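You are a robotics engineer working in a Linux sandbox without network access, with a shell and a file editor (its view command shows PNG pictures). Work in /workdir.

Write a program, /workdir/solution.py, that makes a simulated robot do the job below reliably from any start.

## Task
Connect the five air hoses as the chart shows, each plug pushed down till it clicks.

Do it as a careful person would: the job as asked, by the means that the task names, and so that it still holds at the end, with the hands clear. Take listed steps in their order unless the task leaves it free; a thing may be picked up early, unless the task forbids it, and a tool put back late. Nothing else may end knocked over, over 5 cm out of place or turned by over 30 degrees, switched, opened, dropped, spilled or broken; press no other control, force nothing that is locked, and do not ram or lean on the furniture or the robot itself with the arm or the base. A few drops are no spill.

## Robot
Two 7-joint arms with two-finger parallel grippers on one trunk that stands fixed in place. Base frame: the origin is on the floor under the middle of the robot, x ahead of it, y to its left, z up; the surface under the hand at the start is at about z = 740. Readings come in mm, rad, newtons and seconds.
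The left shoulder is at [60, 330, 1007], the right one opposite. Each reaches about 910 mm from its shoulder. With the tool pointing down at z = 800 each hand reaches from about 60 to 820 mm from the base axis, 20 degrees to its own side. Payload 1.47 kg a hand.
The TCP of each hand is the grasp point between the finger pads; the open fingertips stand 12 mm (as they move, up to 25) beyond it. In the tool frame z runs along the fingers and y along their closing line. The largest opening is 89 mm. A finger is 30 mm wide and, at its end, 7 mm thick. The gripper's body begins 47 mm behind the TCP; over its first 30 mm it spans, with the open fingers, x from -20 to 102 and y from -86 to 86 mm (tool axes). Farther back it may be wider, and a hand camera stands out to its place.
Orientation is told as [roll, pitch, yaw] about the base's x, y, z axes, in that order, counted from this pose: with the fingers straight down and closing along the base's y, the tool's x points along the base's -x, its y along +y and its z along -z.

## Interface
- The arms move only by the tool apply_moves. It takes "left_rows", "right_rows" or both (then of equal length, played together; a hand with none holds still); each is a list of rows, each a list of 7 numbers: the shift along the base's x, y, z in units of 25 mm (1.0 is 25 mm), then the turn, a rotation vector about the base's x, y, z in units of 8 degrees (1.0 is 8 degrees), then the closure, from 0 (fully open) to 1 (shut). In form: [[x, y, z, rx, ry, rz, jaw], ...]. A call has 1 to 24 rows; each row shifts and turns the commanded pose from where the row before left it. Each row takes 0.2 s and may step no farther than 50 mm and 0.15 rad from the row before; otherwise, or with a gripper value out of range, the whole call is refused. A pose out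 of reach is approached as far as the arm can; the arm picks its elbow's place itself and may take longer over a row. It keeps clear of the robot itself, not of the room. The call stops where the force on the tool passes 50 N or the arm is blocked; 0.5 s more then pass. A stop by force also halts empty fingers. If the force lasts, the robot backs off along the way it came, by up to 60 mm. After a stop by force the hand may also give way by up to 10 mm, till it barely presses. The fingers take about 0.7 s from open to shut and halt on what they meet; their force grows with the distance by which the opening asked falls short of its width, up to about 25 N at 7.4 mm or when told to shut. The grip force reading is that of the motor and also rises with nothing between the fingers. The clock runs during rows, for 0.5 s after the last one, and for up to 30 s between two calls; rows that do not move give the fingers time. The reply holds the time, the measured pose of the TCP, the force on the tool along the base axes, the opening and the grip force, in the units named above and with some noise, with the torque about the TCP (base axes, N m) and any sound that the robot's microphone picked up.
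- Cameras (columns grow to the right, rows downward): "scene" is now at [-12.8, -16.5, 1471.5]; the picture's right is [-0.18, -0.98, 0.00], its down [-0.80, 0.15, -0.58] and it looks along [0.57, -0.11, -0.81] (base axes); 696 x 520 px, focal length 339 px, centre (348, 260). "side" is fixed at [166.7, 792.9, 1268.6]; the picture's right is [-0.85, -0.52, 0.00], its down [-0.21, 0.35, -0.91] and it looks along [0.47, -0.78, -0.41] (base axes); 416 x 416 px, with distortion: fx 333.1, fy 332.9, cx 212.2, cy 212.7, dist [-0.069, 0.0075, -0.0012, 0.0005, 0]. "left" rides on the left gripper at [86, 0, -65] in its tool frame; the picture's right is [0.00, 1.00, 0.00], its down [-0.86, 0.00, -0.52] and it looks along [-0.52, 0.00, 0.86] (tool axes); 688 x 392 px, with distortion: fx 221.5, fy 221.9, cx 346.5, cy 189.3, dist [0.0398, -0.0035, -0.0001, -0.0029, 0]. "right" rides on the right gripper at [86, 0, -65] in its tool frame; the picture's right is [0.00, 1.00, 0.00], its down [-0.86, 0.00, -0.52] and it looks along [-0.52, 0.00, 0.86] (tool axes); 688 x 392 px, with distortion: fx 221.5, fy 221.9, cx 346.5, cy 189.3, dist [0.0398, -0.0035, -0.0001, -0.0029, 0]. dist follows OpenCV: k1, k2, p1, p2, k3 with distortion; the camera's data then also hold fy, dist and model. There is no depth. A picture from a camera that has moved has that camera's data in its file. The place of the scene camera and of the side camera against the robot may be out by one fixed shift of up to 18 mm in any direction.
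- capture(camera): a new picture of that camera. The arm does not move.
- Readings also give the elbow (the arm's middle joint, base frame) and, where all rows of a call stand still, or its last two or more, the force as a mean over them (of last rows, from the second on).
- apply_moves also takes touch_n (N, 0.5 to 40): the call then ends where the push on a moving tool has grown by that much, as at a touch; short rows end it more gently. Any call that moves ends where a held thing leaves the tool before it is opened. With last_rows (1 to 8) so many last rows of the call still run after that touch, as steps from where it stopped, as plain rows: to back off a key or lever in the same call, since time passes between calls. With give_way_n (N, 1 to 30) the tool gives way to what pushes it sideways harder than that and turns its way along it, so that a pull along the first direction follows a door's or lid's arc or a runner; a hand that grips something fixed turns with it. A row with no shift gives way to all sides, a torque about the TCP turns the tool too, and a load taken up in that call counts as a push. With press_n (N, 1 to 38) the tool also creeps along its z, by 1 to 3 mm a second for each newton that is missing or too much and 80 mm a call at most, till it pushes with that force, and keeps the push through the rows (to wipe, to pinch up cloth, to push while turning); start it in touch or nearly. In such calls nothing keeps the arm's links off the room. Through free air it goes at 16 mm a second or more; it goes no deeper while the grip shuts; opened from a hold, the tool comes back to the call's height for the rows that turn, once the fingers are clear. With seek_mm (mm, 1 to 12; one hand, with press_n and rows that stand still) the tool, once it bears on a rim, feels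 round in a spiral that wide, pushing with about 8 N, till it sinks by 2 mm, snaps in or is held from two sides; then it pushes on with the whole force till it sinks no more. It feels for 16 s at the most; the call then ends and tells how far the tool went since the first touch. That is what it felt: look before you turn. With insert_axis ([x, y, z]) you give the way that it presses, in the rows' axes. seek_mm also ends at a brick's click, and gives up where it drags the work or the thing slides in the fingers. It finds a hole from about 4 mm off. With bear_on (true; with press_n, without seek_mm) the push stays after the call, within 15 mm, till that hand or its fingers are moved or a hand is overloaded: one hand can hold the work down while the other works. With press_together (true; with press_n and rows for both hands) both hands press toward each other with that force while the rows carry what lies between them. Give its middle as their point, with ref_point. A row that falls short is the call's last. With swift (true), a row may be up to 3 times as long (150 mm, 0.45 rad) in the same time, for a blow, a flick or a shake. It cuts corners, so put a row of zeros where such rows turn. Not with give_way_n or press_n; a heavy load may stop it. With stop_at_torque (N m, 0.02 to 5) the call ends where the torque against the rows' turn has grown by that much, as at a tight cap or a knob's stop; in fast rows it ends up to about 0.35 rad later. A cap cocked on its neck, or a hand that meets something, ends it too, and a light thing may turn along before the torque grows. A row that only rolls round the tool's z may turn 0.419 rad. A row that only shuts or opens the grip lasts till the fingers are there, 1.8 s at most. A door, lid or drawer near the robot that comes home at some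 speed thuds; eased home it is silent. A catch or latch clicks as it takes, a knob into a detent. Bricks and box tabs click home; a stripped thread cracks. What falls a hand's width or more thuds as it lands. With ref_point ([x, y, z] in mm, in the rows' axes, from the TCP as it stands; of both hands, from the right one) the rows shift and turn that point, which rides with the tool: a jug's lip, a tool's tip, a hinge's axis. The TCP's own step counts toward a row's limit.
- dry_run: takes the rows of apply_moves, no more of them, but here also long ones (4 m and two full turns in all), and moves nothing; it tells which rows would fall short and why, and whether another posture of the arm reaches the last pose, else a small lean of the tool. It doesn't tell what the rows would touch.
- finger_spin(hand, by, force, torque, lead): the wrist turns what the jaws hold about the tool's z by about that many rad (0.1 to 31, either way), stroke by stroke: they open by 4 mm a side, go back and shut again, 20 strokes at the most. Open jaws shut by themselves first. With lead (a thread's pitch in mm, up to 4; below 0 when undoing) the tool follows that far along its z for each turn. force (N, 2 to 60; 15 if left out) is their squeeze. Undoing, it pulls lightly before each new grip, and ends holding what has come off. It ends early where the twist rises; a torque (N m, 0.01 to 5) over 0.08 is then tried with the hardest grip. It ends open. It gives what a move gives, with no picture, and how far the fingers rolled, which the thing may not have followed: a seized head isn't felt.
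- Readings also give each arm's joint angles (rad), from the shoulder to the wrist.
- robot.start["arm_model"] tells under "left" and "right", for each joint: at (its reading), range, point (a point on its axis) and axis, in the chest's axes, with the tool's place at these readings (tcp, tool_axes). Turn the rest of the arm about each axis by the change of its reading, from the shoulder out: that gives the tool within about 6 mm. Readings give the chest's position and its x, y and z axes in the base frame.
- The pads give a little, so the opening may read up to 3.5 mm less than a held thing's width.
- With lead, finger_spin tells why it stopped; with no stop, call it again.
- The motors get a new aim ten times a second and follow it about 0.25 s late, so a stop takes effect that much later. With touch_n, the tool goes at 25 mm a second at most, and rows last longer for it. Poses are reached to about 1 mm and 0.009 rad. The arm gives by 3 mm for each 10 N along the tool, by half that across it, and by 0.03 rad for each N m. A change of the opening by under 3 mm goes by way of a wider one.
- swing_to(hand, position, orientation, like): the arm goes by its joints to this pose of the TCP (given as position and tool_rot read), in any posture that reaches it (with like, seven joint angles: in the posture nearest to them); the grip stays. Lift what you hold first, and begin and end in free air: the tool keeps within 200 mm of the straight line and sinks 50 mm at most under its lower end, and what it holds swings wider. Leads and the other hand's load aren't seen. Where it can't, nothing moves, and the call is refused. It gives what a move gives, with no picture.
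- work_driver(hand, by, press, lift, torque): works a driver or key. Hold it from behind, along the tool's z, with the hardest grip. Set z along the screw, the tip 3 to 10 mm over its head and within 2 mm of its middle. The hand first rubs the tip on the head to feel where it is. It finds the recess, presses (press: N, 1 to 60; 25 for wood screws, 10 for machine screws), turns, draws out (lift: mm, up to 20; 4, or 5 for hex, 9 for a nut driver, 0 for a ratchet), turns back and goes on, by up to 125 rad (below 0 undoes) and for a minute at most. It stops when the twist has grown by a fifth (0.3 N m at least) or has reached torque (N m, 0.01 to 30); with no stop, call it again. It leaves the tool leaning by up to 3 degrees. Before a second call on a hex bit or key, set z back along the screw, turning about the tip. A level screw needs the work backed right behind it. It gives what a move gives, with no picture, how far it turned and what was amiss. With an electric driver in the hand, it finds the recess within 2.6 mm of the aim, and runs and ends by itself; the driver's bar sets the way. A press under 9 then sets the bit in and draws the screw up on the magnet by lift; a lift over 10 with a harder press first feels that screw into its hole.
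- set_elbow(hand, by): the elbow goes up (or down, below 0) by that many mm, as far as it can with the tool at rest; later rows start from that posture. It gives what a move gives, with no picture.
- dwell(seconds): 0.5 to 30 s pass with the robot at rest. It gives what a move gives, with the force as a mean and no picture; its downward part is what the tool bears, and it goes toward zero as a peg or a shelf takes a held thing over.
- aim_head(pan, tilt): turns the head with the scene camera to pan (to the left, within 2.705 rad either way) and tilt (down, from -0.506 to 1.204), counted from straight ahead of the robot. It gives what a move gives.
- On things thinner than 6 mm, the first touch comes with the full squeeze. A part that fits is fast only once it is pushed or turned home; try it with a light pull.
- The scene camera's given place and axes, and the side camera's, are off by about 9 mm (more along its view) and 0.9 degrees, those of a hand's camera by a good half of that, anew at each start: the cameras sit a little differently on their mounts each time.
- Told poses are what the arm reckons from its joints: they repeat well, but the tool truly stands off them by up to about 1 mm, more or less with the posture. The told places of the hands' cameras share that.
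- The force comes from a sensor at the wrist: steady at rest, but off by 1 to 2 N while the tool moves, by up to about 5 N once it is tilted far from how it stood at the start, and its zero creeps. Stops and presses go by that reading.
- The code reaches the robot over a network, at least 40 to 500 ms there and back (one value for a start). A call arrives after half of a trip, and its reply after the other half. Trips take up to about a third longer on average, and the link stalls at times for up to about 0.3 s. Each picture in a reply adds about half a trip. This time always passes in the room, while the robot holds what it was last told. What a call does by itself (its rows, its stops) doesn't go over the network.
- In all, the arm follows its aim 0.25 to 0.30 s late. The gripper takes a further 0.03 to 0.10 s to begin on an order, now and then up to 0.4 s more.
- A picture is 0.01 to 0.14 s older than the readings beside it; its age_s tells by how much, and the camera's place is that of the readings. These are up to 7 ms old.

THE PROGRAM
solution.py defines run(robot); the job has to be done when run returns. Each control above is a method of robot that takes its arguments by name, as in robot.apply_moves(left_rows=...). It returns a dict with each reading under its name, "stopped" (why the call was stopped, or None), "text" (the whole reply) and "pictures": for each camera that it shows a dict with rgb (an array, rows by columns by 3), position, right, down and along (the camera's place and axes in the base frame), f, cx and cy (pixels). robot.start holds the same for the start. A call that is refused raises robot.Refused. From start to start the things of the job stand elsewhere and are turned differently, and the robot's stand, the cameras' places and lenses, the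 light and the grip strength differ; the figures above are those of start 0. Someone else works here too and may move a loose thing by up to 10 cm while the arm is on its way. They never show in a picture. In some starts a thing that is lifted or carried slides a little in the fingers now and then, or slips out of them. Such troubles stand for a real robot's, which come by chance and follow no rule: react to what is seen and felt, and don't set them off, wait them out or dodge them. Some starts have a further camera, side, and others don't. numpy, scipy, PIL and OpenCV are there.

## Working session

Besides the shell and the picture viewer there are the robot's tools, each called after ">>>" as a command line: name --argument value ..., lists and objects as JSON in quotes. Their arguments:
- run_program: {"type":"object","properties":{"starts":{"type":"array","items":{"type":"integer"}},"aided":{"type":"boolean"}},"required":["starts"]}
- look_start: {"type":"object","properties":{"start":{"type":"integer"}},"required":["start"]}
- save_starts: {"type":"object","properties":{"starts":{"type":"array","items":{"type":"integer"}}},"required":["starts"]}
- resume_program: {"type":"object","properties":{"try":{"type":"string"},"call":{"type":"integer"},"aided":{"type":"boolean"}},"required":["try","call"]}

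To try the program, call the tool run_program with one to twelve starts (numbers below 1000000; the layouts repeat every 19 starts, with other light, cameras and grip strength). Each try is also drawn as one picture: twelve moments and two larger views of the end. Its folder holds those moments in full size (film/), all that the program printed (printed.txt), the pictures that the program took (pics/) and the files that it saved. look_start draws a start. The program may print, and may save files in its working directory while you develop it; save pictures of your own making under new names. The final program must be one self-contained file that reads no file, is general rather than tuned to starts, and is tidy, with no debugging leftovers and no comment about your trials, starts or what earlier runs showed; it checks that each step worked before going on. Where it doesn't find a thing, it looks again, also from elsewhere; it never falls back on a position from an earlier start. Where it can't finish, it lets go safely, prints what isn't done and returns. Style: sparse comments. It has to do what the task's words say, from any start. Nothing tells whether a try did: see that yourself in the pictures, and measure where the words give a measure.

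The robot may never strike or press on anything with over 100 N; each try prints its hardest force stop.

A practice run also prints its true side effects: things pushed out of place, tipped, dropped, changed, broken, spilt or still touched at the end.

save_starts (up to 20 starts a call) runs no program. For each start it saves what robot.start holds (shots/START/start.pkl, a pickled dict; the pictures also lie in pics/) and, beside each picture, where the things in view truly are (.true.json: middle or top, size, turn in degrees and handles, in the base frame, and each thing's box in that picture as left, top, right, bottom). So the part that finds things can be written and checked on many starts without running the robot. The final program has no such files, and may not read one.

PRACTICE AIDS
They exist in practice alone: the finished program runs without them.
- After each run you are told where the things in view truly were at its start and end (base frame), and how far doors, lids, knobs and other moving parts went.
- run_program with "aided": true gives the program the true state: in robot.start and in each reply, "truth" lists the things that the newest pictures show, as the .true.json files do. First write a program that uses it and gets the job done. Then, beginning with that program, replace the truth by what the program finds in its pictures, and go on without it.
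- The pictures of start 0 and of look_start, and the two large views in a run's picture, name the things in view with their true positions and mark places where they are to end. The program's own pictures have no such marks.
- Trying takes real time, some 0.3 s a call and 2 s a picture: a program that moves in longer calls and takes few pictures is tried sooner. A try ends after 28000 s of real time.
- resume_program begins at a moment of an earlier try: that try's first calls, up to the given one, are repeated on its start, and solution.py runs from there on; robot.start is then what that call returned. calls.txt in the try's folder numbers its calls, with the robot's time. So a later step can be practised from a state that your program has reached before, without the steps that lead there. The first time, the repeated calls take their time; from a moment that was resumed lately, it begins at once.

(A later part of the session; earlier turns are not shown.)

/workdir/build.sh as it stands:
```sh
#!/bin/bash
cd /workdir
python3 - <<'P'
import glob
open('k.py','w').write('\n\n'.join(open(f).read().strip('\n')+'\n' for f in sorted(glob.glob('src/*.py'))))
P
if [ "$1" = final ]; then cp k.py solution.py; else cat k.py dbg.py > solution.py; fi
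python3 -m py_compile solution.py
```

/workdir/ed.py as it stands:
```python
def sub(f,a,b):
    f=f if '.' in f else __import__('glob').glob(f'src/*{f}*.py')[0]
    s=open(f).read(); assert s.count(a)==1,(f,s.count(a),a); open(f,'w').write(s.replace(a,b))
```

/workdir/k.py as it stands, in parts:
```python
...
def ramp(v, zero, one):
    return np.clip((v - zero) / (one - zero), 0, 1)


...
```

```bash
cd /workdir && cat src/g_bench.py src/h_arm.py src/i_plan.py
```

```text
def arch(a, b):
    """Points along a hose that stands between two sockets, each with how little it gives way."""
    t = np.linspace(0, 1, 60)[:, None]
    curves = [a + (b - a) * t * t * (3 - 2 * t) + 4 * height * t * (1 - t) * Z for height in range(20, 170, 5)]
    curve = min(curves, key=lambda c: abs(norm(np.diff(c, axis=0)).sum() - 330))
    return np.c_[curve, np.interp(np.minimum(norm(curve - a), norm(curve - b)), [30, 45, 100], [4, 0.6, 0.1])]


def crowding(points, p, R, margin):
    """How deep weighted points come within margin of the hand."""
    return np.maximum(margin - box_distance((points[:, :3] - p) @ R, HAND), 0) @ points[:, 3]


class Bench:
    """The fixed things, in axes that run from the manifold to the heads, to the left, and up."""

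    def __init__(self, sockets):
        self.sockets = sockets
        left = unit((sockets["IN"] - sockets["4"]) * [1, 1, 0])
        self.axes = np.array([np.cross(left, Z), left, Z]).T
        self.origin = np.r_[sockets["2"][:2], TABLE]
        self.front = heading(-self.axes[:, 0])
        self.leans = self.front + np.arange(-60, 61, 10)
        self.arches = {}
        self.boxes = [self.box("2", (-35, 15), (-112, 112), 0), self.box("2", (-22, 2), (-135, 135), -27),
                      self.box("blower", (-39, 45), (-39, 92), 0)]
        for head in HEADS:
            self.boxes += [self.box(head, (-23, 102), (-28, 28), 0), self.box(head, (52, 118), (-31, 31), 98)]

    def local(self, points):
        return (points - self.origin) @ self.axes

    def world(self, *local):
        return self.origin + self.axes @ local

    def box(self, socket, deep, wide, above):
        u, v, z = self.local(self.sockets[socket])
        return (u + deep[0], v + wide[0], -50), (u + deep[1], v + wide[1], z + above)

    def distance(self, points):
        return box_distance(self.local(np.reshape(points, (-1, 3))), np.array(self.boxes))

    def clearance(self, p, R):
        return self.distance(p + HAND_SKIN @ R.T).min()

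    def hindrance(self, p, R):
        """A cost for the hand's coming close to the fixed things and the hoses that stand."""
        return 25 * max(0, 3 - self.clearance(p, R)) + sum(crowding(a, p, R, 12) for a in self.arches.values())
class Arm:
    """One arm's moves and readings; both arms share the latest reply through state."""

    def __init__(self, robot, hand, state):
        self.robot, self.hand, self.state = robot, hand, state
        self.side = SIDE[hand]
        self.model = Kinematics(robot.start, hand)
        self.mount = np.zeros(6)
        self.jaw = 0.0

    def reading(self, name):
        return np.array(self.state[f"{self.hand}_{name}"], float)

    @property
    def p(self):
        return self.reading("position")

    @property
    def R(self):
        return Rotation.from_euler("xyz", self.reading("tool_rot")).as_matrix() @ DOWN

    @property
    def q(self):
        return self.reading("joint angles")

    @property
    def width(self):
        return float(self.reading("grip_width"))

    def note(self, reply):
        self.state.update(reply)
        return reply

    def is_at(self, p, R):
        return norm(self.p - p) < 5 and norm(between(self.R, R)) < 0.06

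    def steps(self, poses, step, twist):
        steps, (p0, R0) = [], (self.p, self.R)
        for p, R in poses:
            shift, rotation = p - p0, between(R0, R)
            n = int(max(1, np.ceil(norm(shift) / step), np.ceil(norm(rotation) / twist)))
            steps += [(p0 + t * shift, spin(t * rotation) @ R0) for t in np.linspace(0, 1, n + 1)[1:]]
            p0, R0 = p, R
        return steps

    def rows(self, steps):
        return {self.hand + "_rows": [np.r_[(p - p0) / 25, np.degrees(between(R0, R)) / 8, self.jaw].tolist()
                                      for (p0, R0), (p, R) in zip([(self.p, self.R)] + steps, steps)]}

    def move(self, *poses, step=35.0, twist=0.14, settle=0, **options):
        """Go through the poses; tell whether the last one was reached."""
        steps = self.steps(poses + poses[-1:] * settle, step, twist)
        for part in (steps[i:i + 24] for i in range(0, len(steps), 24)):
            if self.note(self.robot.apply_moves(**self.rows(part), **options))["stopped"] or not self.is_at(*part[-1]):
                return False
        return True

    def stay(self, rows=1, **options):
        return self.note(self.robot.apply_moves(**{self.hand + "_rows": [[0] * 6 + [self.jaw]] * rows}, **options))

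    def set_opening(self, width):
        self.jaw = float(np.clip(1 - width / 89, 0, 1))

    def grip(self, width):
        self.set_opening(width)
        self.stay()

    def swing(self, p, R, q):
        orientation = Rotation.from_matrix(R @ DOWN.T).as_euler("xyz")
        return self.note(self.robot.swing_to(hand=self.hand, position=p.tolist(),
                                             orientation=orientation.tolist(), like=q.tolist()))

    def can_follow(self, poses):
        some = poses[::-1][::(len(poses) + 23) // 24][::-1]
        try:
            return "fall short" not in self.robot.dry_run(**self.rows(some))["text"]
        except self.robot.Refused:
            return False

    def go(self, p, R, q=None):
        """Bring the empty hand to a pose in free air, in the posture q if one is given."""
        if q is None and self.can_follow([(p, R)]) and self.move((p, R), step=45, settle=1):
            return True
        for posture in sorted(self.model.postures(p, R), key=lambda c: norm(c - self.q)) if q is None else [q]:
            try:
                self.swing(p, R, posture)
            except self.robot.Refused:
                continue
            if self.is_at(p, R):
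                return True
        return False

    def look(self):
        picture = self.robot.capture(camera=self.hand)["pictures"][self.hand]
        return View(picture, self.mount, self.hand, (self.p, self.R), self.width)


CAMERA = np.array([86.0, 0.0, -65.0])


def viewpoint(target, R, distance, slant=22.0):
    """The pose from which the hand's camera sees target, slant degrees off the fingers' direction."""
    return target - R @ (CAMERA + distance * turn(Y, -slant) @ Z), R
SLANT = 33.0
IN_HAND = turn(Y, SLANT) @ np.array([Z, -Y, X]).T
FINGERTIPS = np.r_[corners(HAND[0]), corners(HAND[5])]


def hold(depth):
    """Where in the hand a plug's middle is when the fingertips' corner reaches depth past its axis."""
    return np.array([-15, 0, 25.2]) + IN_HAND @ [7.5, 0, depth]


def hand_pose(key, held=hold(9), roll=0.0):
    """The hand's pose for a key: a held plug's middle, its pin's heading, and its pin's dip."""
    R = turn(Z, key[3]) @ turn(Y, key[4]) @ turn(X, roll) @ IN_HAND.T
    return key[:3] - R @ held, R


def upright(place, height, lean):
    return np.r_[place + height * Z, lean, 90]


class Grasp:
    """A hold on the back of a plug by the fingertips' corner, which leaves its front free."""

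    def __init__(self, plug, roll, skew):
        self.plug, self.style, self.roll = plug, (roll, skew), roll
        axis = turn(Z, skew) @ plug.axis
        self.key = np.r_[plug.middle + 7.5 * (axis - plug.axis), heading(axis), np.degrees(np.arcsin(-axis[2]))]
        for depth in np.arange(12, 5.9, -0.25):
            self.held = hold(depth)
            p, R = self.pick = hand_pose(self.key, self.held, roll)
            self.room = (p + FINGERTIPS @ R.T)[:, 2].min() - TABLE
            if self.room > 0.7:
                break

    def fits(self, width):
        return abs(width - 15.5) < 1.7

    def path(self, route):
        """The hand's poses from the pick through the route's keys."""
        keys = np.c_[[self.key, *route], self.roll * (np.arange(len(route) + 1) < 2)]
        keys[:, 3] = np.unwrap(keys[:, 3], period=360)
        poses = []
        for a, b in zip(keys, keys[1:]):
            n = int(np.ceil(max(norm((b - a)[:3]) / 80, norm((b - a)[3:]) / 25, 1)))
            poses += [hand_pose(k, self.held, k[5]) for k in np.linspace(a, b, n + 1)[1:]]
        return poses


class Pinch(Grasp):
    """A hold from straight above on a plug or the hose behind it, to move it out of a tight place."""

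    def __init__(self, plug, along, skew):
        self.plug, self.style, self.roll = plug, (along, skew), 0
        self.key = np.r_[plug.middle + along * plug.axis, heading(plug.axis) + skew, 90 - SLANT]
        self.held = (25.2 - min(self.key[2] - TABLE - 1, 10)) * Z
        self.pick = hand_pose(self.key, self.held)

    def fits(self, width):
        return 1.5 < width < 18


class Hose:
    """What is known of one hose: the sockets that still wait for it, where to look, and holds that failed."""

    def __init__(self, colour, *sockets):
        self.colour, self.sockets = colour, sockets
        self.open = list(sockets)
        self.near = None
        self.failed = []

    def distrust(self, grasp):
        return sum(60 if g.style == grasp.style else 25 for g in self.failed
                   if norm(g.plug.middle - grasp.plug.middle) < 20)


def in_order(hoses, bench):
    """The order in which the hoses that already stand are least in the way of the hand and the next hose."""
    arches = {hose: arch(*(bench.sockets[s] for s in hose.sockets)) for hose in hoses}
    cost = {}
    for name, place in bench.sockets.items():
        poses = [hand_pose(upright(place, 12, lean)) for lean in bench.leans]
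        cost[name] = {hose: np.array([crowding(arches[hose], *pose, 12) for pose in poses]) for hose in hoses}
        cost[name][None] = [bench.hindrance(*pose) for pose in poses] + abs(bench.leans - bench.front) / 10
    climb = {(a, b): max(0, arches[a][:, 2].max() - arches[b][:, 2].max())
             * (0.5 if norm(arches[a][:, None, :2] - arches[b][:, :2]).min() < 10 else 0.1)
             for a in hoses for b in hoses}

    def total(order):
        reach = [sum(cost[name][before] for before in (None, *order[:i])).min()
                 for i, hose in enumerate(order) for name in hose.sockets]
        return sum(reach) + sum(climb[pair] for pair in itertools.combinations(order, 2))

    return min(itertools.permutations(hoses), key=total)


def entries(bench, socket):
    """The best ways in to a socket from in front of the manifold, as (cost, key there, key over the socket)."""
    found = []
    _, v, z = bench.local(socket)
    for lean in bench.leans:
        last = upright(socket, 45, lean)
        cost = abs(lean - bench.front) / 5 + bench.hindrance(*hand_pose(upright(socket, 12, lean)))
        ways = []
        for aside in range(-200, 201, 50):
            gate = upright(bench.world(-75, v + aside, z), 60, lean)
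            brushed = np.mean([bench.hindrance(*hand_pose(k)) for k in np.linspace(gate, last, 6)])
            ways.append((cost + brushed + abs(aside) / 20, gate, last))
        found += sorted(ways, key=lambda way: way[0])[:5]
    return found


def trail(tail, routes):
    """Where each route drags a hose's loose end, and how far it shoves it instead."""
    tails, shoved = np.full(len(routes), complex(*tail[:2])), 0
    for i in range(routes.shape[1] - 1):
        for keys in np.linspace(routes[:, i], routes[:, i + 1], 14):
            held, way = keys[:, 0] + 1j * keys[:, 1], keys[:, 3]
            reach = np.interp(keys[:, 4], [15, 57, 90], [295, 255, 210])
            gap, towards = np.minimum(abs(tails - held), reach), np.angle(tails - held, deg=True)
            past_hand = way + np.clip((towards - way) % 360, 40, 320)
            tails = held + np.maximum(gap, reach - 45) * np.exp(1j * np.radians(past_hand))
            shoved = shoved + abs(held + gap * np.exp(1j * np.radians(towards)) - tails)
    return np.c_[tails.real, tails.imag, np.full(len(tails), TABLE + 10)], shoved


def routes(bench, hose, grasp, tail, ways_in):
    """Costs, routes and where they leave the other end: best in front of the socket that it is for."""
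    socket = bench.sockets[hose.open[0]]
    other = next(bench.sockets[s] for s in hose.sockets if s != hose.open[0])
    lifted = grasp.key + [0, 0, 65, 0, np.clip(60 - grasp.key[4], 0, 15)]
    detours = [bench.world(u, v, 80) for u in (-100, -170, -240) for v in range(-450, 451, 75) if tail is not None]
    costs, found = [], []
    for cost, gate, last in ways_in:
        turned = np.r_[0, 0, 0, lifted[3] + wrap(gate[3] - lifted[3]) - gate[3], 0]
        for via in [(lifted + gate + turned) / 2] + [np.r_[place, lifted[3], 57] for place in detours]:
            costs.append(cost)
            found.append([lifted, via, gate + turned, last + turned])
    found = np.array(found)
    costs = costs + norm(np.diff(found, axis=1)).sum(1) / 25
    if tail is None:
        taut = np.maximum(norm(found[:, 1:, :2] - other[:2]) - 205, 0).max(1)
        return zip(costs + taut, found, [grasp.plug.middle] * len(found))
    tails, shoved = trail(tail, found)
    goal = bench.front + np.clip(wrap(heading(other - socket) - bench.front), -35, 35)
    astray = wrap(heading((tails - socket).T) - goal)
    cramped = np.maximum(bench.local(tails)[:, 0] + 95, 0)
    return zip(costs + shoved / 4 + astray ** 2 / 40 + cramped, found, tails)


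def other_end(plug, ends):
    return next((p.middle for p in ends if p is not plug), plug.middle - 300 * plug.axis)


def best_holds(bench, hose, holds, litter):
    """The few holds with most room for the hand, each with a cost."""
    costed = [(cost + bench.hindrance(*g.pick) + crowding(litter, *g.pick, 4) + hose.distrust(g), g)
              for cost, g in holds if bench.clearance(*g.pick) > -1]
    return sorted(costed, key=lambda c: c[0])[:5]


def plans(bench, hose, ends, litter):
    """Ways to bring a loose plug to the hose's next socket, as (cost, grasp, route, where to look next)."""
    ways_in = entries(bench, bench.sockets[hose.open[0]])
    for plug in ends:
        holds = [(abs(roll) / 2 + 1.5 * abs(skew), Grasp(plug, roll, skew))
                 for roll in (0, -25, 25, -50, 50, -85, 85) for skew in (0, -8, 8, -16, 16)]
        holds = [(cost, g) for cost, g in holds if g.room > 0.7 or not g.roll]
        tail = other_end(plug, ends) if len(hose.open) == 2 else None
        for cost, grasp in best_holds(bench, hose, holds, litter):
            yield from ((cost + more, grasp, *rest) for more, *rest in routes(bench, hose, grasp, tail, ways_in))


def shifts(bench, hose, ends, litter):
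    """Ways to lay a loose end where it is easier to take, in the same form as plans."""
    anchors = [bench.sockets[s] for s in hose.sockets if s not in hose.open]

    def cramped(spot):
        nearest = norm(litter[:, :2] - spot[:2]).min(initial=40)
        return 3 * (40 - nearest) + max(0, 55 - bench.distance(spot)[0])

    for plug in ends:
        far, places = (anchors + [other_end(plug, ends)])[0], []
        for place in (bench.world(u, v, 10) for u in range(-230, -79, 30) for v in range(-420, 421, 30)):
            way, gap = unit((place - far) * [1, 1, 0]), norm((place - far)[:2])
            cost = cramped(place) + norm(place - plug.middle) / 15 + 100 * (norm(place - plug.middle) < 35)
            if anchors:
                cost += abs(gap - 205) + norm(place - bench.sockets[hose.open[0]]) / 5
            else:
                cost += 2 * max(0, 300 - gap) + cramped(place - 300 * way) + abs((place - 150 * way)[1]) / 4
            places.append((cost, place, way))
        holds = [(abs(along + 4) + abs(skew), Pinch(plug, along, skew + flip))
                 for along in (-4, 12, -20, -45, -70) for skew in (0, -25, 25) for flip in (0, 180)]
        for cost, pinch in best_holds(bench, hose, holds, litter):
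            for more, place, way in sorted(places, key=lambda p: p[0])[:12]:
                yaw = np.clip(wrap(heading(way) - heading(plug.axis)), -70, 70)
                there = place + turn(Z, yaw) @ (pinch.key[:3] - plug.middle)
                lifted, last = pinch.key + [0, 0, 40, 0, 0], np.r_[there + 35 * Z, pinch.key[3:] + [yaw, 0]]
                yield cost + more, pinch, [lifted, np.r_[there[:2], lifted[2], last[3:]], last], \
                    place - 150 * way * (not anchors)
```

```bash
cd /workdir && cat src/j_job.py dbg.py L
```

```text
class Job:
    def __init__(self, robot):
        self.robot = robot
        state = dict(robot.start)
        self.arms = [Arm(robot, hand, state) for hand in SIDE]
        self.active = self.arms[0]
        self.bench = None
        self.hoses = []

    def park(self, arm):
        if not arm.go(np.array([380, 470 * arm.side, TABLE + 300]), attitude(90 * arm.side, 0)):
            raise Trouble(f"the {arm.hand} arm could not be moved aside")

    def use(self, arm):
        if self.active is not arm:
            self.park(self.active)
        self.active = arm

    def arm_for(self, place):
        return max(self.arms, key=lambda arm: arm.side * place[1] + 240 * (arm is self.active))

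    def view_of(self, arm, target, yaw, pitch, distance, slant=22.0):
        """A picture of target from about that side, or from the nearest attitude in reach."""
        self.use(arm)
        arm.set_opening(89)
        for less in (0, 10, 20, 30, 45):
            p, R = viewpoint(target, attitude(yaw, pitch - less), distance, slant)
            p[2] = max(p[2], TABLE + (230 if self.hoses else 170))
            if arm.model.postures(p, R) and arm.go(p, R):
                break
        return arm.look()

    def first_look(self):
        for ahead, aside, height in ((480, 200, 280), (430, 300, 330), (540, 160, 250)):
            views = []
            for arm in sorted(self.arms, key=lambda a: a.side * a.p[1]):
                p, R = np.array([ahead, aside * arm.side, TABLE + height]), attitude(0, -5)
                arm.go(p, R, *arm.model.postures(p, R)[:1])
                views.append(arm.look())
            row = find_manifold(views)
            if row is not None:
                return row[2], views
        raise Trouble("the manifold was not found")

    def survey(self, vary):
        """Find the sockets, the cameras' mounts, what the chart asks and where the hoses lie."""
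        middle, views = self.first_look()
        wide = []
        for arm in sorted(self.arms, key=lambda a: a is self.active):
            s = arm.side
            for aside, yaw, pitch, distance in ((110, 0, -25, 215), (30, -20, 0, 235), (100, 30, 10, 235),
                                                (70, 85, 35, 235), (20, 90, -15, 240)):
                views.append(self.view_of(arm, middle + [25, s * aside + vary, 0], s * yaw + vary / 2, pitch, distance))
            wide += [self.view_of(arm, middle + [-150, s * aside, -30], 0, 12, 290, 17) for aside in (280, 70)]
        mounts, sockets = calibrate(views + wide, middle)
        for arm in self.arms:
            arm.mount = mounts[arm.hand]
        self.bench = Bench(sockets)
        hoses = [Hose(colour, colour, outlet) for colour, outlet in zip(self.chart(), OUTLETS[1:])]
        self.hoses = in_order(hoses + [Hose("white", "blower", "IN")], self.bench)
        middle = self.bench.world(-150, 0, 0)
        for hose in self.hoses:
            points = self.lying(wide, [hose.colour], middle, 130, 500)
            hose.near = np.median(points, 0) if len(points) else middle

    def chart(self):
        for aside, yaw, pitch in ((0, 0, -40), (200, 10, -50), (80, 0, -55), (-150, -15, -45)):
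            target = self.bench.world(30, aside, 90)
            colours = read_chart(self.view_of(self.arm_for(target), target, yaw, pitch, 300))
            if colours:
                return colours
        raise Trouble("the chart could not be read")

    def lying(self, views, colours, middle, half_x, half_y):
        """Points of the table that hoses of these colours cover."""
        grid = level_grid(middle, half_x, half_y, TABLE + 5, 3.0).reshape(-1, 3)
        points = grid[sum(merged(views, c, grid) > 0.6 for c in colours) + np.zeros(len(grid)) > 0]
        return points[self.bench.distance(points) > 4]

    def find_ends(self, hose, attempt):
        """The hose's loose plugs and the other hoses around them; first where it should be, then farther off."""
        bench, anchors = self.bench, [self.bench.sockets[s] for s in hose.sockets if s not in hose.open]

        def allowed(p):
            return bench.distance(p)[0] > 2 and all(50 < norm(p - anchor) < 330 for anchor in anchors)

        near = hose.near + 40 * bool(attempt) * bearing(140 * attempt)
        for middle in [near] + sorted((bench.world(-120, v, 0) for v in (-280, 0, 280)), key=lambda p: norm(p - near)):
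            arm = self.arm_for(middle)
            views = [self.view_of(arm, middle + aside * arm.side * Y, 0, 5, 280, 17) for aside in (-70, 90)]
            ends = find_plugs(views, hose.colour, middle, 180, 320, allowed, len(hose.open))
            if ends:
                hose.near = np.mean([p.middle - 100 * p.axis * (not anchors) for p in ends], 0)
                loose = [h.colour for h in self.hoses if h.open and h is not hose]
                litter = self.lying(views, loose, middle, 200, 400)
                return ends, np.c_[litter, np.full(len(litter), 3.0)]
        raise Trouble("no loose plug was found")

    def start_of(self, arm, grasp, q):
        """A pose and posture high over the pick from which the arm comes down into the posture q."""
        p, R = grasp.pick
        for back in (0, 50, 100):
            high = np.r_[p[:2] + back * unit((arm.model.shoulder - p)[:2]), TABLE + 230]
            q_high = arm.model.follow([((p + high) / 2, R), (high, R)], q)
            if q_high is not None:
                return high, R, q_high
        return None

    def approach(self, options, limit):
        """Bring a hand over the plug of the best plan that an arm can carry out, if there is one."""
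        picks, reached, refused = {}, {}, []
        for _, grasp, route, tail in sorted((o for o in options if o[0] < limit), key=lambda o: o[0]):
            poses = None
            side = route[-1][1] + grasp.pick[0][1] - 200 * grasp.plug.axis[1]
            for arm in sorted(self.arms, key=lambda a: -a.side * side - 200 * (a is self.active)):
                last = arm, round(route[-1][3]) % 360
                if (arm, grasp) not in picks:
                    picks[arm, grasp] = [(q, self.start_of(arm, grasp, q)) for q in arm.model.postures(*grasp.pick)]
                if last not in reached:
                    reached[last] = all(arm.model.postures(*hand_pose(route[-1] - [0, 0, z, 0, 0])) for z in (0, 40))
                for i, (q, start) in enumerate(picks[arm, grasp]):
                    if start is None or not reached[last] or refused.count((last, grasp, i)) > 3:
                        continue
                    poses = poses or [grasp.pick] + grasp.path([*route, route[-1] - [0, 0, 40, 0, 0]])
                    if arm.model.follow(poses, q) is not None:
                        self.use(arm)
                        if (norm(arm.q - start[2]) < 1 and arm.is_at(*start[:2]) or arm.go(*start)) \
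                                and arm.can_follow(poses):
                            return arm, grasp, route, tail
                    refused.append((last, grasp, i))
        return None

    def take(self, arm, hose, grasp):
        """Look at the plug once more from close by and close the fingers on it."""
        hose.failed.append(grasp)
        plug, (p, R) = grasp.plug, grasp.pick
        back, across = -R[:, 2] * [1, 1, 0], unit(R[:, 1] * [1, 1, 0])
        aside = min((p + 75 * Z + 30 * back + d * across for d in (-85, 85)),
                    key=lambda at: self.bench.hindrance(at, R) + norm(at - arm.model.shoulder) / 10)
        arm.set_opening(60)
        views = []
        for at in (aside, p + 45 * Z + 12 * back):
            arm.move((at, R), settle=1)
            views.append(arm.look())
        found = fit_plug(views, hose.colour, plug)
        if found.match < 0.78 or angle(found.axis, plug.axis) > 35:
            raise Trouble("the plug is no longer where it was seen")
        grasp = type(grasp)(found, *grasp.style)
        p, R = grasp.pick
        arm.set_opening(GAPE)
        if not arm.move((p + 25 * Z, R), (p + 14 * Z, R), step=12):
            raise Trouble("the hand did not get to the plug")
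        arm.move((p, R), step=3, touch_n=8)
        if norm(arm.p - p) > 4:
            raise Trouble("the fingers met something beside the plug")
        grasp.held = (grasp.key[:3] - arm.p) @ arm.R * [1, 0, 1]
        arm.grip(0)
        if not grasp.fits(arm.width):
            raise Trouble("the fingers did not close on the plug alone")
        return grasp

    def press(self, arm, grasp, socket, lean):
        """Feel the pin into the socket and push till it clicks."""
        for offset, seek, force in ((0, 4, 20), (0, 7, 26), (6, 5, 26), (-6, 5, 26)):
            over = hand_pose(upright(socket + offset * bearing(lean), 31, lean), grasp.held)
            arm.move((np.r_[arm.p[:2], over[0][2]], over[1]), over, step=8)
            if not grasp.fits(arm.width):
                return False
            if arm.stay(3, press_n=force, seek_mm=seek, insert_axis=[0, 0, -1]).get("heard") == "snap":
                return True
        return False

    def put_back(self, arm, grasp, path):
        here = np.argmin([norm(arm.p - p) + 150 * norm(between(arm.R, R)) for p, R in path])
        p, R = grasp.pick
        arm.move(*path[here::-1], (p + 20 * Z, R), step=25)
        arm.move((np.r_[arm.p[:2], p[2] + 2], arm.R), step=4, touch_n=6)

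    def withdraw(self, arm, away):
        """Let go and lift the hand clear."""
        arm.grip(max(GAPE, arm.width + 6 * (arm.jaw == 1)))
        p, R = arm.p + 45 * away + 25 * Z, arm.R
        if p[2] < TABLE + 220:
            arm.move((p, R), (np.r_[(p + 60 * away)[:2], TABLE + 230], R), step=25)
        if arm.p[2] < TABLE + 200:
            inward = 90 * unit((arm.model.shoulder - arm.p)[:2])
            arm.move((np.r_[arm.p[:2] + inward, TABLE + 230], arm.R), step=20)

    def shift(self, hose, arm, pinch, route, place):
        pinch = self.take(arm, hose, pinch)
        arm.move(*pinch.path(route), step=25)
        arm.move((arm.p - 35 * Z, arm.R), step=5, touch_n=5)
        hose.near = place
        self.withdraw(arm, np.zeros(3))

    def plug_in(self, hose, arm, grasp, route, tail):
        socket = self.bench.sockets[hose.open[0]]
        grasp = self.take(arm, hose, grasp)
        path, lean = grasp.path(route), route[-1][3]
        arrived = arm.move(*path, step=28)
        if not (arrived and grasp.fits(arm.width) and self.press(arm, grasp, socket, lean)):
            if not grasp.fits(arm.width):
                raise Trouble("the plug slipped out of the fingers")
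            self.put_back(arm, grasp, path)
            raise Trouble("the plug did not click" if arrived else "the plug did not get to its socket")
        hose.open.pop(0)
        hose.near, hose.failed = tail, []
        if not hose.open:
            self.bench.arches[hose] = arch(*(self.bench.sockets[s] for s in hose.sockets))
        self.withdraw(arm, bearing(lean))

    def connect(self, hose):
        """Plug in the hose's next end; where it lies badly, move it first."""
        for attempt in range(7):
            try:
                ends, litter = self.find_ends(hose, attempt)
                plan = self.approach(plans(self.bench, hose, ends, litter), 120 + 60 * attempt)
                if plan:
                    self.plug_in(hose, *plan)
                    return True
                plan = self.approach(shifts(self.bench, hose, ends, litter), np.inf)
                if not plan:
                    raise Trouble("no hand can get at the plug")
                self.shift(hose, *plan)
            except (Trouble, self.robot.Refused) as trouble:
                print(f"{hose.colour} hose: {trouble}")
                self.withdraw(self.active, np.zeros(3))
        return False

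    def inspect(self):
        target = self.bench.world(30, 0, 50)
        arm = self.arm_for(target)
        return [self.view_of(arm, target + aside * Y, 0, -25, 260) for aside in (-110, 10, 130)]

    def run(self):
        for vary in (0, 30, -30):
            try:
                self.survey(vary)
                break
            except (Trouble, self.robot.Refused) as trouble:
                print(trouble)
        for hose in self.hoses:
            while hose.open and self.connect(hose):
                pass
        self.inspect()
        self.park(self.active)
        for hose in self.hoses:
            if hose.open:
                print(f"Not done: the {hose.colour} hose is not plugged into", " and ".join(hose.open))


def run(robot):
    Job(robot).run()


# ---- debugging appendix ----
import pickle, time, traceback
np.set_printoptions(precision=1, suppress=True, linewidth=250)
_f = open('log.txt', 'w'); _n = [0]; _truth=[[]]; _t0=time.time()
def _s(x):
    if isinstance(x, (float, np.floating)): return f'{x:.2f}'
    if isinstance(x, np.ndarray): return str(np.round(x, 2 if abs(x).max(initial=0) < 7 else 1).tolist()).replace(' ', '')
    if isinstance(x, Plug): return f'Plug({_s(x.middle + 3 * x.axis)} way {heading(x.axis):.0f} dip {np.degrees(np.arcsin(-x.axis[2])):.0f} m {x.match:.2f})'
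    if isinstance(x, Hose): return x.colour + str(x.open)
    return str(x)
def LOG(*a): print(*map(_s, a), file=_f, flush=True)
def _things(r):
    return [(x['name'][0], x['centre'], x.get('tilt')) for x in r.get('truth') or [] if 'plug' in x['name']]
class _Proxy:
    def __init__(s, r): s.r = r; s.start = r.start; s.Refused = r.Refused
    def __getattr__(s, name):
        fn = getattr(s.r, name)
        def call(**kw):
            try: r = fn(**kw)
            except s.r.Refused as e:
                LOG('  REFUSED', name, e); raise
            _n[0] += 1
            h = kw.get('hand') or ('left' if 'left_rows' in kw else 'right')
            if name == 'capture': _truth[0]=_things(r)
            elif name == 'dry_run':
                if 'short' in r['text']: LOG(' ', _n[0], 'dry', r['text'][:200])
            else:
                o = {k: v for k, v in kw.items() if k in ('touch_n', 'press_n', 'seek_mm')}
                p = np.array(r[h + '_position']); R = Rotation.from_euler('xyz', r[h + '_tool_rot']).as_matrix() @ DOWN
                near = [f'{t[0]}{_s(np.array(t[1]))}t{t[2]} ih{_s((t[1] - p) @ R - 3 * IN_HAND[:, 0])}' for t in _things(r) if norm(t[1] - p - R @ hold(9)) < 22]
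                LOG(' ', _n[0], name[:2], h[0], r['clock'], *(np.array(r[f'{h}_{k}']) for k in ('position', 'tool_rot', 'joint angles', 'wrist_force')), 'w', r[h + '_grip_width'], *near, *o.values(), 'HEARD ' + str(r['heard']) if r.get('heard') else '', (r['stopped'] or '').split('): ')[-1][:200])
            return r
        return call
_look = Arm.look
def look(self):
    v = _look(self)
    pickle.dump((dict(rgb=v.rgb.astype(np.uint8), f=v.focal[0], fy=v.focal[1], cx=v.centre[0], cy=v.centre[1], dist=v.dist, position=v.told, right=v.told_axes[:, 0], down=v.told_axes[:, 1], along=v.told_axes[:, 2]), self.mount, v.hand, v.tool, v.width, _truth[0]), open(f'v{_n[0]:03d}.pkl', 'wb'))
    LOG(' ', _n[0], 'LOOK', self.hand); v.n = _n[0]
    return v
Arm.look = look
def _wrap(cls, name, show=lambda r: ''):
    fn = getattr(cls, name)
    def w(self, *a, **k):
        LOG('>', name, _n[0], *[x for x in a if isinstance(x, (str, Hose))])
        r = fn(self, *a, **k)
        if show(r): LOG('<', name, *show(r))
        return r
    setattr(cls, name, w)
def _err(p): return 'err %.0f' % min([norm(t[1] - p.middle - 3 * p.axis) for t in _truth[0]] + [999])
_wrap(Job, 'take', lambda g: (g.plug, _err(g.plug), 'held', g.held))
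_wrap(Job, 'find_ends', lambda r: [x for p in r[0] for x in (p, _err(p))])
_ap = Job.approach
def _approach(self, options, limit):
    P = list(options); r = _ap(self, P, limit); best = min([p[0] for p in P] + [9999.])
    if r: LOG('PLAN', r[0].hand, type(r[1]).__name__, r[1].style, r[1].plug, 'cost', best, next(p[0] for p in P if p[2] is r[2]), np.round(r[2][1:]).astype(int), 'tail', r[3])
    else: LOG('NOPLAN', best, limit)
    return r
Job.approach = _approach
for _m in ('survey', 'shift', 'press', 'put_back', 'inspect'): _wrap(Job, _m)
_cal = calibrate
def print(*a, file=None, **k):
    if file: file.write(' '.join(a) + '\n'); file.flush()
    else: LOG('! PRINT', _n[0], *a); __import__('builtins').print(*a)
def calibrate(*a):
    r = _cal(*a); pickle.dump(r, open('cal.pkl', 'wb')); LOG('CAL', r[1]['2'], *r[0].values()); return r
_run = run
def run(robot):
    try: _run(_Proxy(robot))
    except Exception:
        LOG(traceback.format_exc()); print(traceback.format_exc()[-300:])
    LOG('END real', time.time()-_t0, 'cpu', time.process_time(), 'calls', _n[0])
#!/bin/bash
# L run start from to
python3 - "$@" <<'Q'
import sys,re,glob
r,s,a,b=sys.argv[1:5]; a,b=int(a),int(b); full=len(sys.argv)>5
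n=0
for l in open(glob.glob(f'/workdir/runs/{int(r):03d}_start{s}')[0]+'/log.txt'):
    m=re.match(r'\s+(\d+) ',l)
    if m: n=int(m[1])
    if a<=n<=b and 'LOOK' not in l:
        if not full and m: l=re.sub(r'^\s+(\d+ \w+ \w) [\d.]+ (\[[^\]]*\]) \[[^\]]*\] \[[^\]]*\] ',r'\1 \2 F',l)
        l=l.replace('the force on the tool changed by as much as was asked','TOUCH').replace('; the commanded pose','|').split('|')[0]
        print(l.rstrip()[:260])
Q
```

View /workdir/start0/pics/000_scene.png

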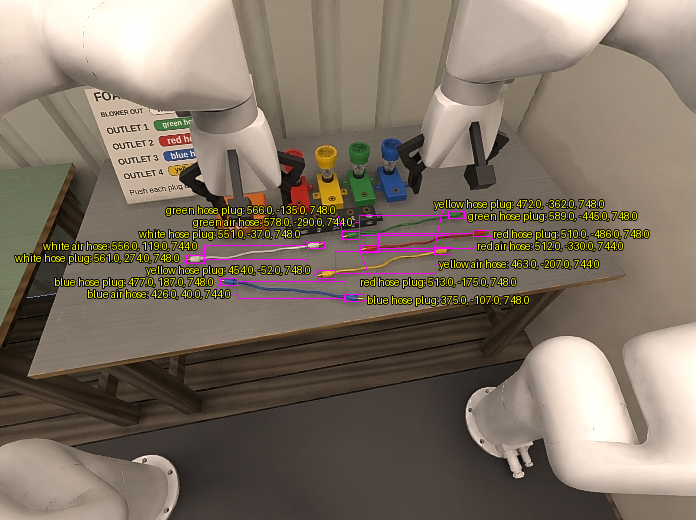

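```bash
cd /workdir && cat takes.py presses.py t4.py t5.py t6.py lay.py show.py mont.py; ls runs; ls runs/007_start8 | head -80
```

```text
import re,sys,glob,pickle,numpy as np,k
from show import *
from ast import literal_eval as E
def takes(run,only=None):
  for d in sorted(glob.glob(f'runs/{int(run):03d}_*')):
    n=int(d.split('start')[1]); Ls=open(d+'/log.txt').read().split('\n')
    for i,l in enumerate(Ls):
        m=re.match(r'PLAN (\w+) (\w+) (\(.*?\)) Plug\((\[.*?\]) way (\S+) dip (\S+)',l)
        if not m: continue
        ax=k.turn(k.Z,float(m[5]))@k.turn(k.Y,float(m[6]))@k.X
        pl=k.Plug(np.array(E(m[4]))-3*ax,ax)
        rest=Ls[i+1:i+14]; t=[x for x in rest if x.startswith('> take')]
        if not t: continue
        col=re.search(r'take \d+ (\w+)',t[0])[1]
        if only and col not in only: continue
        ns=[int(x.split()[0]) for x in rest if 'LOOK' in x][:2]
        res=next((x for x in rest if x.startswith(('< take','! PRINT'))),'')
        yield d,n,col,m[2],E(m[3]),pl,ns,'ok' if res[:1]=='<' else res.split('hose: ')[-1][4:20]
if __name__=='__main__':
    errs={}
    for d,n,col,kind,style,pl,ns,res in takes(sys.argv[1],sys.argv[2:]):
        vs=[load(d,x) for x in ns]; f=k.fit_plug(vs,col,pl)
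        T=[t for t in vs[1].truth if t[0]==col[0]]
        t=min(T,key=lambda t:k.norm(t[1]-f.middle)) if T else (0,[0,0,0],0)
        e=f.middle+3*f.axis-t[1]; dip=np.degrees(np.arcsin(-f.axis[2]))
        b=k.Bench(pickle.load(open(d+'/cal.pkl','rb'))[1]); g=getattr(k,kind)(f,*style); c=b.clearance(*g.pick)
        errs.setdefault(col,[]).append((k.norm(e),f.match))
        if res!='ok' or k.norm(e)>3.5 or c<9: print(n,ns[1],col[0],kind[0],style,'err',e.round().astype(int),f'dip {dip:.0f}/{90-t[2]} m {f.match:.2f} clr {c:.0f}',res)
    for c,e in errs.items(): print(c,np.percentile(np.array(e)[:,0],[50,90,100]).round(1),np.percentile(np.array(e)[:,1],[0,10,50]).round(2))
import re,sys,glob,numpy as np
from lay import sockets
from ast import literal_eval as E
N=0;ok=0;good=[]
for d in sorted(glob.glob(f'runs/{int(sys.argv[1]):03d}_*')):
    n=int(d.split('start')[1]); S=np.array(list(sockets(n%19).values()))
    Ls=open(d+'/log.txt').read().split('\n')
    for i,l in enumerate(Ls):
        if l.startswith('< take'): held=E(l.split('held ')[1])
        if l.startswith('> press'):
            def P(l):
                m=re.search(r' (\w)(\[[^\]]*\])t(\d+) ih(\[[^\]]*\])',l)
                if not m: return None
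                p=np.array(E(m[2])); s=S[np.argmin(np.linalg.norm(S-p,axis=1))]
                return m[1],(p-s-[0,0,9]).astype(int).tolist(),int(m[3]),(np.array(E(m[4]))-held).round(1).tolist()
            N+=1
            if 'snap' in Ls[i+2]: ok+=1; good.append((P(Ls[i+1]),P(Ls[i+2])))
            else:
                j=i+1
                while Ls[j].startswith(' '): j+=1
                print(n,l.split()[2],P(Ls[i+1]),P(Ls[i+2]),''.join('S' if 'snap' in x else 'k' if 'sank' in x else '.' for x in Ls[i+2:j:2]))
print(ok,N)
G=[g for g in good if g[0] and g[1]]
print('tilt',np.percentile([g[0][2] for g in G],[50,90,100]),'ih err',np.percentile(np.abs([g[0][3] for g in G]),[50,90,100],axis=0).round(1).tolist(),'slide',np.percentile([g[0][3][2]-g[1][3][2] for g in G],[10,50,90,100]).round(1))
import k,time
from lay import *
from show import *
np.set_printoptions(precision=0,suppress=True,linewidth=200)
d=RUN('006*')
import os
print([(n,k.read_chart(load(d,n)) is not None) for n in (2,4,9,12,15,18,19,22,25,30,33,36,39,40,43,46,106,165,224,282,341)], k.read_chart(load(d,106)))
b=k.Bench(sockets(16))
H=[k.Hose(c,c,str(i+1)) for i,c in enumerate(['green','red','blue','yellow'])]+[k.Hose('white','blower','IN')]
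t=time.time(); O=k.in_order(H,b); print([h.colour for h in O],time.time()-t)
for h in O:
    for s in h.sockets:
        t=time.time(); E=k.entries(b,b.sockets[s]); 
        print(s,np.array([e[0] for e in E[::5]]), np.array([b.local(e[1][:3])[1]-b.local(b.sockets[s])[1] for e in E[::5]]),round(time.time()-t,1))
    b.arches[h.colour]=k.arch(*(b.sockets[s] for s in h.sockets))
print(b.leans,len(k.HAND_SKIN),[a[:,2].max().round() for a in b.arches.values()])
import k,time
from show import *
ims=[]
for s,n in ((9,52),(10,54),(11,330),(8,49)):
    d=RUN(f'007_start{s}')
    import os
    while not os.path.exists(f'{d}/v{n:03d}.pkl'): n+=1
    v=load(d,n)
    from lay import BGR
    m=sum(v[c][...,None]*np.array(BGR[c]) for c in k.COLOURS)*v['clear'][...,None]
    ims+=[img(v),np.clip(m,0,255).astype(np.uint8)[::-1,::-1]]
mont(ims,2,'v/a.png',0.85)
import k,time,sys
from lay import *
from mont import *
np.set_printoptions(precision=0,suppress=True,linewidth=200)
class Rb:
    class Refused(Exception): pass
k.Arm.go=lambda s,*a: True; k.Arm.can_follow=lambda s,p: True
ims=[]
for n in map(int,sys.argv[1:] or range(19)):
    rb=Rb(); rb.start=pickle.load(open(f'shots/{n}/start.pkl','rb'))
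    J=k.Job(rb); b=J.bench=k.Bench(sockets(n)); T,E=layout(n)
    H=k.in_order([k.Hose(c,c,str(i+1)) for i,c in enumerate(['green','red','blue','yellow'])]+[k.Hose('white','blower','IN')],b)
    im,px=canvas(n,b); line=f'{n:2d}'; t=time.time()
    for i,h in enumerate(H):
        pts=[np.linspace(E[o.colour][0].middle+20*E[o.colour][0].axis,E[o.colour][1].middle+20*E[o.colour][1].axis,230)-3*k.Z for o in H[i+1:]]
        lit=np.concatenate(pts+[np.zeros((0,3))]); lit=np.c_[lit,np.full(len(lit),3.)]
        P=sorted(k.plans(b,h,E[h.colour],lit),key=lambda p:p[0])
        if J.approach(P,120) is None:
            S=list(k.shifts(b,h,E[h.colour],lit)); arm,g,r,near=J.approach(S,1e9); line+=f' SHIFT {arm.hand[0]}{g.style} {min(s[0] for s in S):.0f}'
            cv2.line(im,px(E[h.colour][0].middle),px(E[h.colour][1].middle),(0,0,0),2)
            w=k.unit((r[-1][:3]-near)*[1,1,0]); near[2]=748; E[h.colour]=[k.Plug(near+150*w,w),k.Plug(near-150*w,-w)]
            P=sorted(k.plans(b,h,E[h.colour],lit),key=lambda p:p[0])
        try:
            arm,g,r,tail=J.approach(P,1e9); c=next(p[0] for p in P if p[2] is r)
            line+=f' | {h.colour[0]} {arm.hand[0]} {P[0][0]:3.0f}/{c:3.0f} L{r[-1][3]%360:.0f} T{k.heading(tail-r[-1][:3])%360:.0f}'
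            cv2.line(im,px(E[h.colour][0].middle),px(E[h.colour][1].middle),BGR[h.colour],2)
            cv2.polylines(im,[np.array([px(x[:3]) for x in r])],False,BGR[h.colour],1); cv2.circle(im,px(tail),4,BGR[h.colour],-1)
            h.open.pop(0)
            pl=k.Plug(tail+7*k.Z,k.turn(k.Z,k.heading(tail-r[-1][:3]))@k.turn(k.Y,30)@k.X)
            P=list(k.plans(b,h,[pl],lit[:0])); arm,g,r,tail=J.approach(P,1e9); c=next(p[0] for p in P if p[2] is r)
            line+=f' {arm.hand[0]}{c:3.0f}'
        except TypeError as e: line+=f' | {h.colour[0]} FAIL {len(P)}'
        b.arches[h]=k.arch(*(b.sockets[s] for s in h.sockets))
    print(line,f'{time.time()-t:.0f}s',flush=True); im[:,-1]=0; im[-1]=0; ims.append(im)
mont(ims,4,'v/a.png')
import json,glob,pickle,numpy as np,cv2
def truth(n):
    T={}
    for f in sorted(glob.glob(f'shots/{n}/pics/*.true.json')):
        t=json.load(open(f))
        for x in (t if isinstance(t,list) else t.get('things',t)): T[(x['name'],tuple(x.get('centre',x.get('top',[0]))))]=x
    return list(T.values())
BGR=dict(red=(0,0,230),green=(0,170,0),blue=(240,90,0),yellow=(0,210,230),white=(255,255,255))
def layout(n):
    import k
    T=truth(n)
    m=[x for x in T if 'manifold' in x['name']]
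    ends={}
    for c in BGR:
        P=[np.array(x['centre']) for x in T if x['name']==c+' hose plug']
        ends[c]=[k.Plug(a-3*k.unit(a-b),a-b,1.0) for a,b in (P,P[::-1])] if len(P)==2 else None
    return T,ends
if __name__=='__main__':
    print([ (x['name'],x.get('centre')) for x in truth(0) if 'hose' not in x['name']])
def sockets(n):
    F=pickle.load(open('Fs.pkl','rb'))[n]
    S={o:F+[0,46*(2-i),0] for i,o in enumerate(["IN","1","2","3","4"])}
    for c,v in dict(red=90,yellow=-5,green=-100,blue=-195).items(): S[c]=F+[67,v,-6]
    S['blower']=F+[37,213,28]
    return S
def canvas(n,bench,sc=0.36):
    im=np.full((int(480*sc),int(1060*sc),3),110,np.uint8)
    def px(p):
        u,v,_=bench.local(np.array(p,float)); return (int((530-v)*sc),int((140-u)*sc))
    for lo,hi in bench.boxes: cv2.rectangle(im,px(bench.world(*lo)),px(bench.world(*hi)),(40,40,40),-1)
    cv2.putText(im,f'{n} F{bench.origin[0]:.0f},{bench.origin[1]:.0f}',(2,12),0,0.42,(255,255,0),1)
    return im,px
import sys,glob,pickle
from mont import *
def RUN(n): return sorted(glob.glob(f'runs/{n}'))[-1]
def load(d,n):
    import k
    p,m,h,t,w,tr=pickle.load(open(f'{d}/v{int(n):03d}.pkl','rb'))
    try: m=pickle.load(open(f'{d}/cal.pkl','rb'))[0][h]
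    except Exception: pass
    v=k.View(p,m,h,t,w); v.truth=tr; v.n=n; return v
def img(v,gain=1.0):
    i=np.clip(v.rgb*gain,0,255).astype(np.uint8)[::-1,::-1,::-1].copy(); cv2.putText(i,str(v.n),(5,385),0,0.7,(255,0,255),2); return i
if __name__=='__main__':
    d=RUN(sys.argv[1]); mont([img(load(d,n),1.15) for n in sys.argv[4:]],int(sys.argv[2]),'v/a.png',float(sys.argv[3]))
import sys, cv2, numpy as np
def mont(ims, cols, out, scale=1.0):
    ims=[cv2.imread(i) if isinstance(i,str) else i for i in ims]
    ims=[cv2.resize(i,None,fx=scale,fy=scale,interpolation=cv2.INTER_CUBIC if scale>1 else cv2.INTER_AREA) for i in ims]
    h=max(i.shape[0] for i in ims); w=max(i.shape[1] for i in ims)
    rows=(len(ims)+cols-1)//cols
    M=np.zeros((rows*h,cols*w,3),np.uint8)
    for k,i in enumerate(ims):
        if i.ndim==2: i=cv2.cvtColor(i,cv2.COLOR_GRAY2BGR)
        M[k//cols*h:k//cols*h+i.shape[0],k%cols*w:k%cols*w+i.shape[1]]=i
    cv2.imwrite(out,M)
if __name__=='__main__':
    mont(sys.argv[4:],int(sys.argv[2]),sys.argv[1],float(sys.argv[3]))
002_start0
003_start0
004_start0
005_start12
005_start13
005_start18
005_start9
006_start16
007_start0
007_start1
007_start10
007_start11
007_start2
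007_start3
007_start4
007_start5
007_start6
007_start7
007_start8
007_start9
cal.pkl
calls.txt
film
film.png
log.txt
pics
printed.txt
solution.py
v002.pkl
v004.pkl
v009.pkl
v012.pkl
v015.pkl
v018.pkl
v019.pkl
v022.pkl
v025.pkl
v030.pkl
v033.pkl
v036.pkl
v039.pkl
v040.pkl
v043.pkl
v046.pkl
v049.pkl
v052.pkl
v055.pkl
v058.pkl
v060.pkl
v062.pkl
v067.pkl
v070.pkl
v073.pkl
v074.pkl
v075.pkl
v078.pkl
v081.pkl
v086.pkl
v089.pkl
v092.pkl
v095.pkl
v096.pkl
v099.pkl
v102.pkl
v105.pkl
v108.pkl
v111.pkl
v114.pkl
v116.pkl
v118.pkl
v123.pkl
v126.pkl
v129.pkl
v132.pkl
v133.pkl
v136.pkl
v139.pkl
v144.pkl
v147.pkl
v150.pkl
v153.pkl
v154.pkl
v157.pkl
v160.pkl
v163.pkl
v166.pkl
v169.pkl
v172.pkl
v175.pkl
v178.pkl
v181.pkl
```

```bash
cd /workdir && cp -r src src_v2 && python3 - <<'P'
from ed import sub
sub('view','''        level = self["balanced"].min(2)
        filled = cv2.morphologyEx(level, cv2.MORPH_CLOSE, np.ones((5, 5)))
        around = cv2.morphologyEx(filled, cv2.MORPH_OPEN, cv2.getStructuringElement(cv2.MORPH_ELLIPSE, (43, 43)))
        return ramp(level / np.maximum(around, 0.4), 1.08, 1.33) * ramp(self["hsv"][..., 1], 0.3, 0.2)
''','''        """Narrow grey things that are brighter than the table around them."""
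        level, grey = self["balanced"].min(2), ramp(self["hsv"][..., 1], 0.3, 0.2)
        plain = cv2.erode(np.float32(grey * self["clear"] * (level > 0.5) > 0.5), np.ones((7, 7)))
        table = plain * (level < 1.3)
        smooth = (cv2.blur(level * table, (91, 91)) + 0.01) / (cv2.blur(table, (91, 91)) + 0.01)
        filled = cv2.morphologyEx(np.where(plain > 0, level, smooth), cv2.MORPH_CLOSE, np.ones((5, 5)))
        around = cv2.morphologyEx(filled, cv2.MORPH_OPEN, cv2.getStructuringElement(cv2.MORPH_ELLIPSE, (43, 43)))
        return ramp(level / np.maximum(around, 0.9 * smooth), 1.08, 1.33) * grey
''')
P
./build.sh; python3 t5.py
```

```text
(no output)
```

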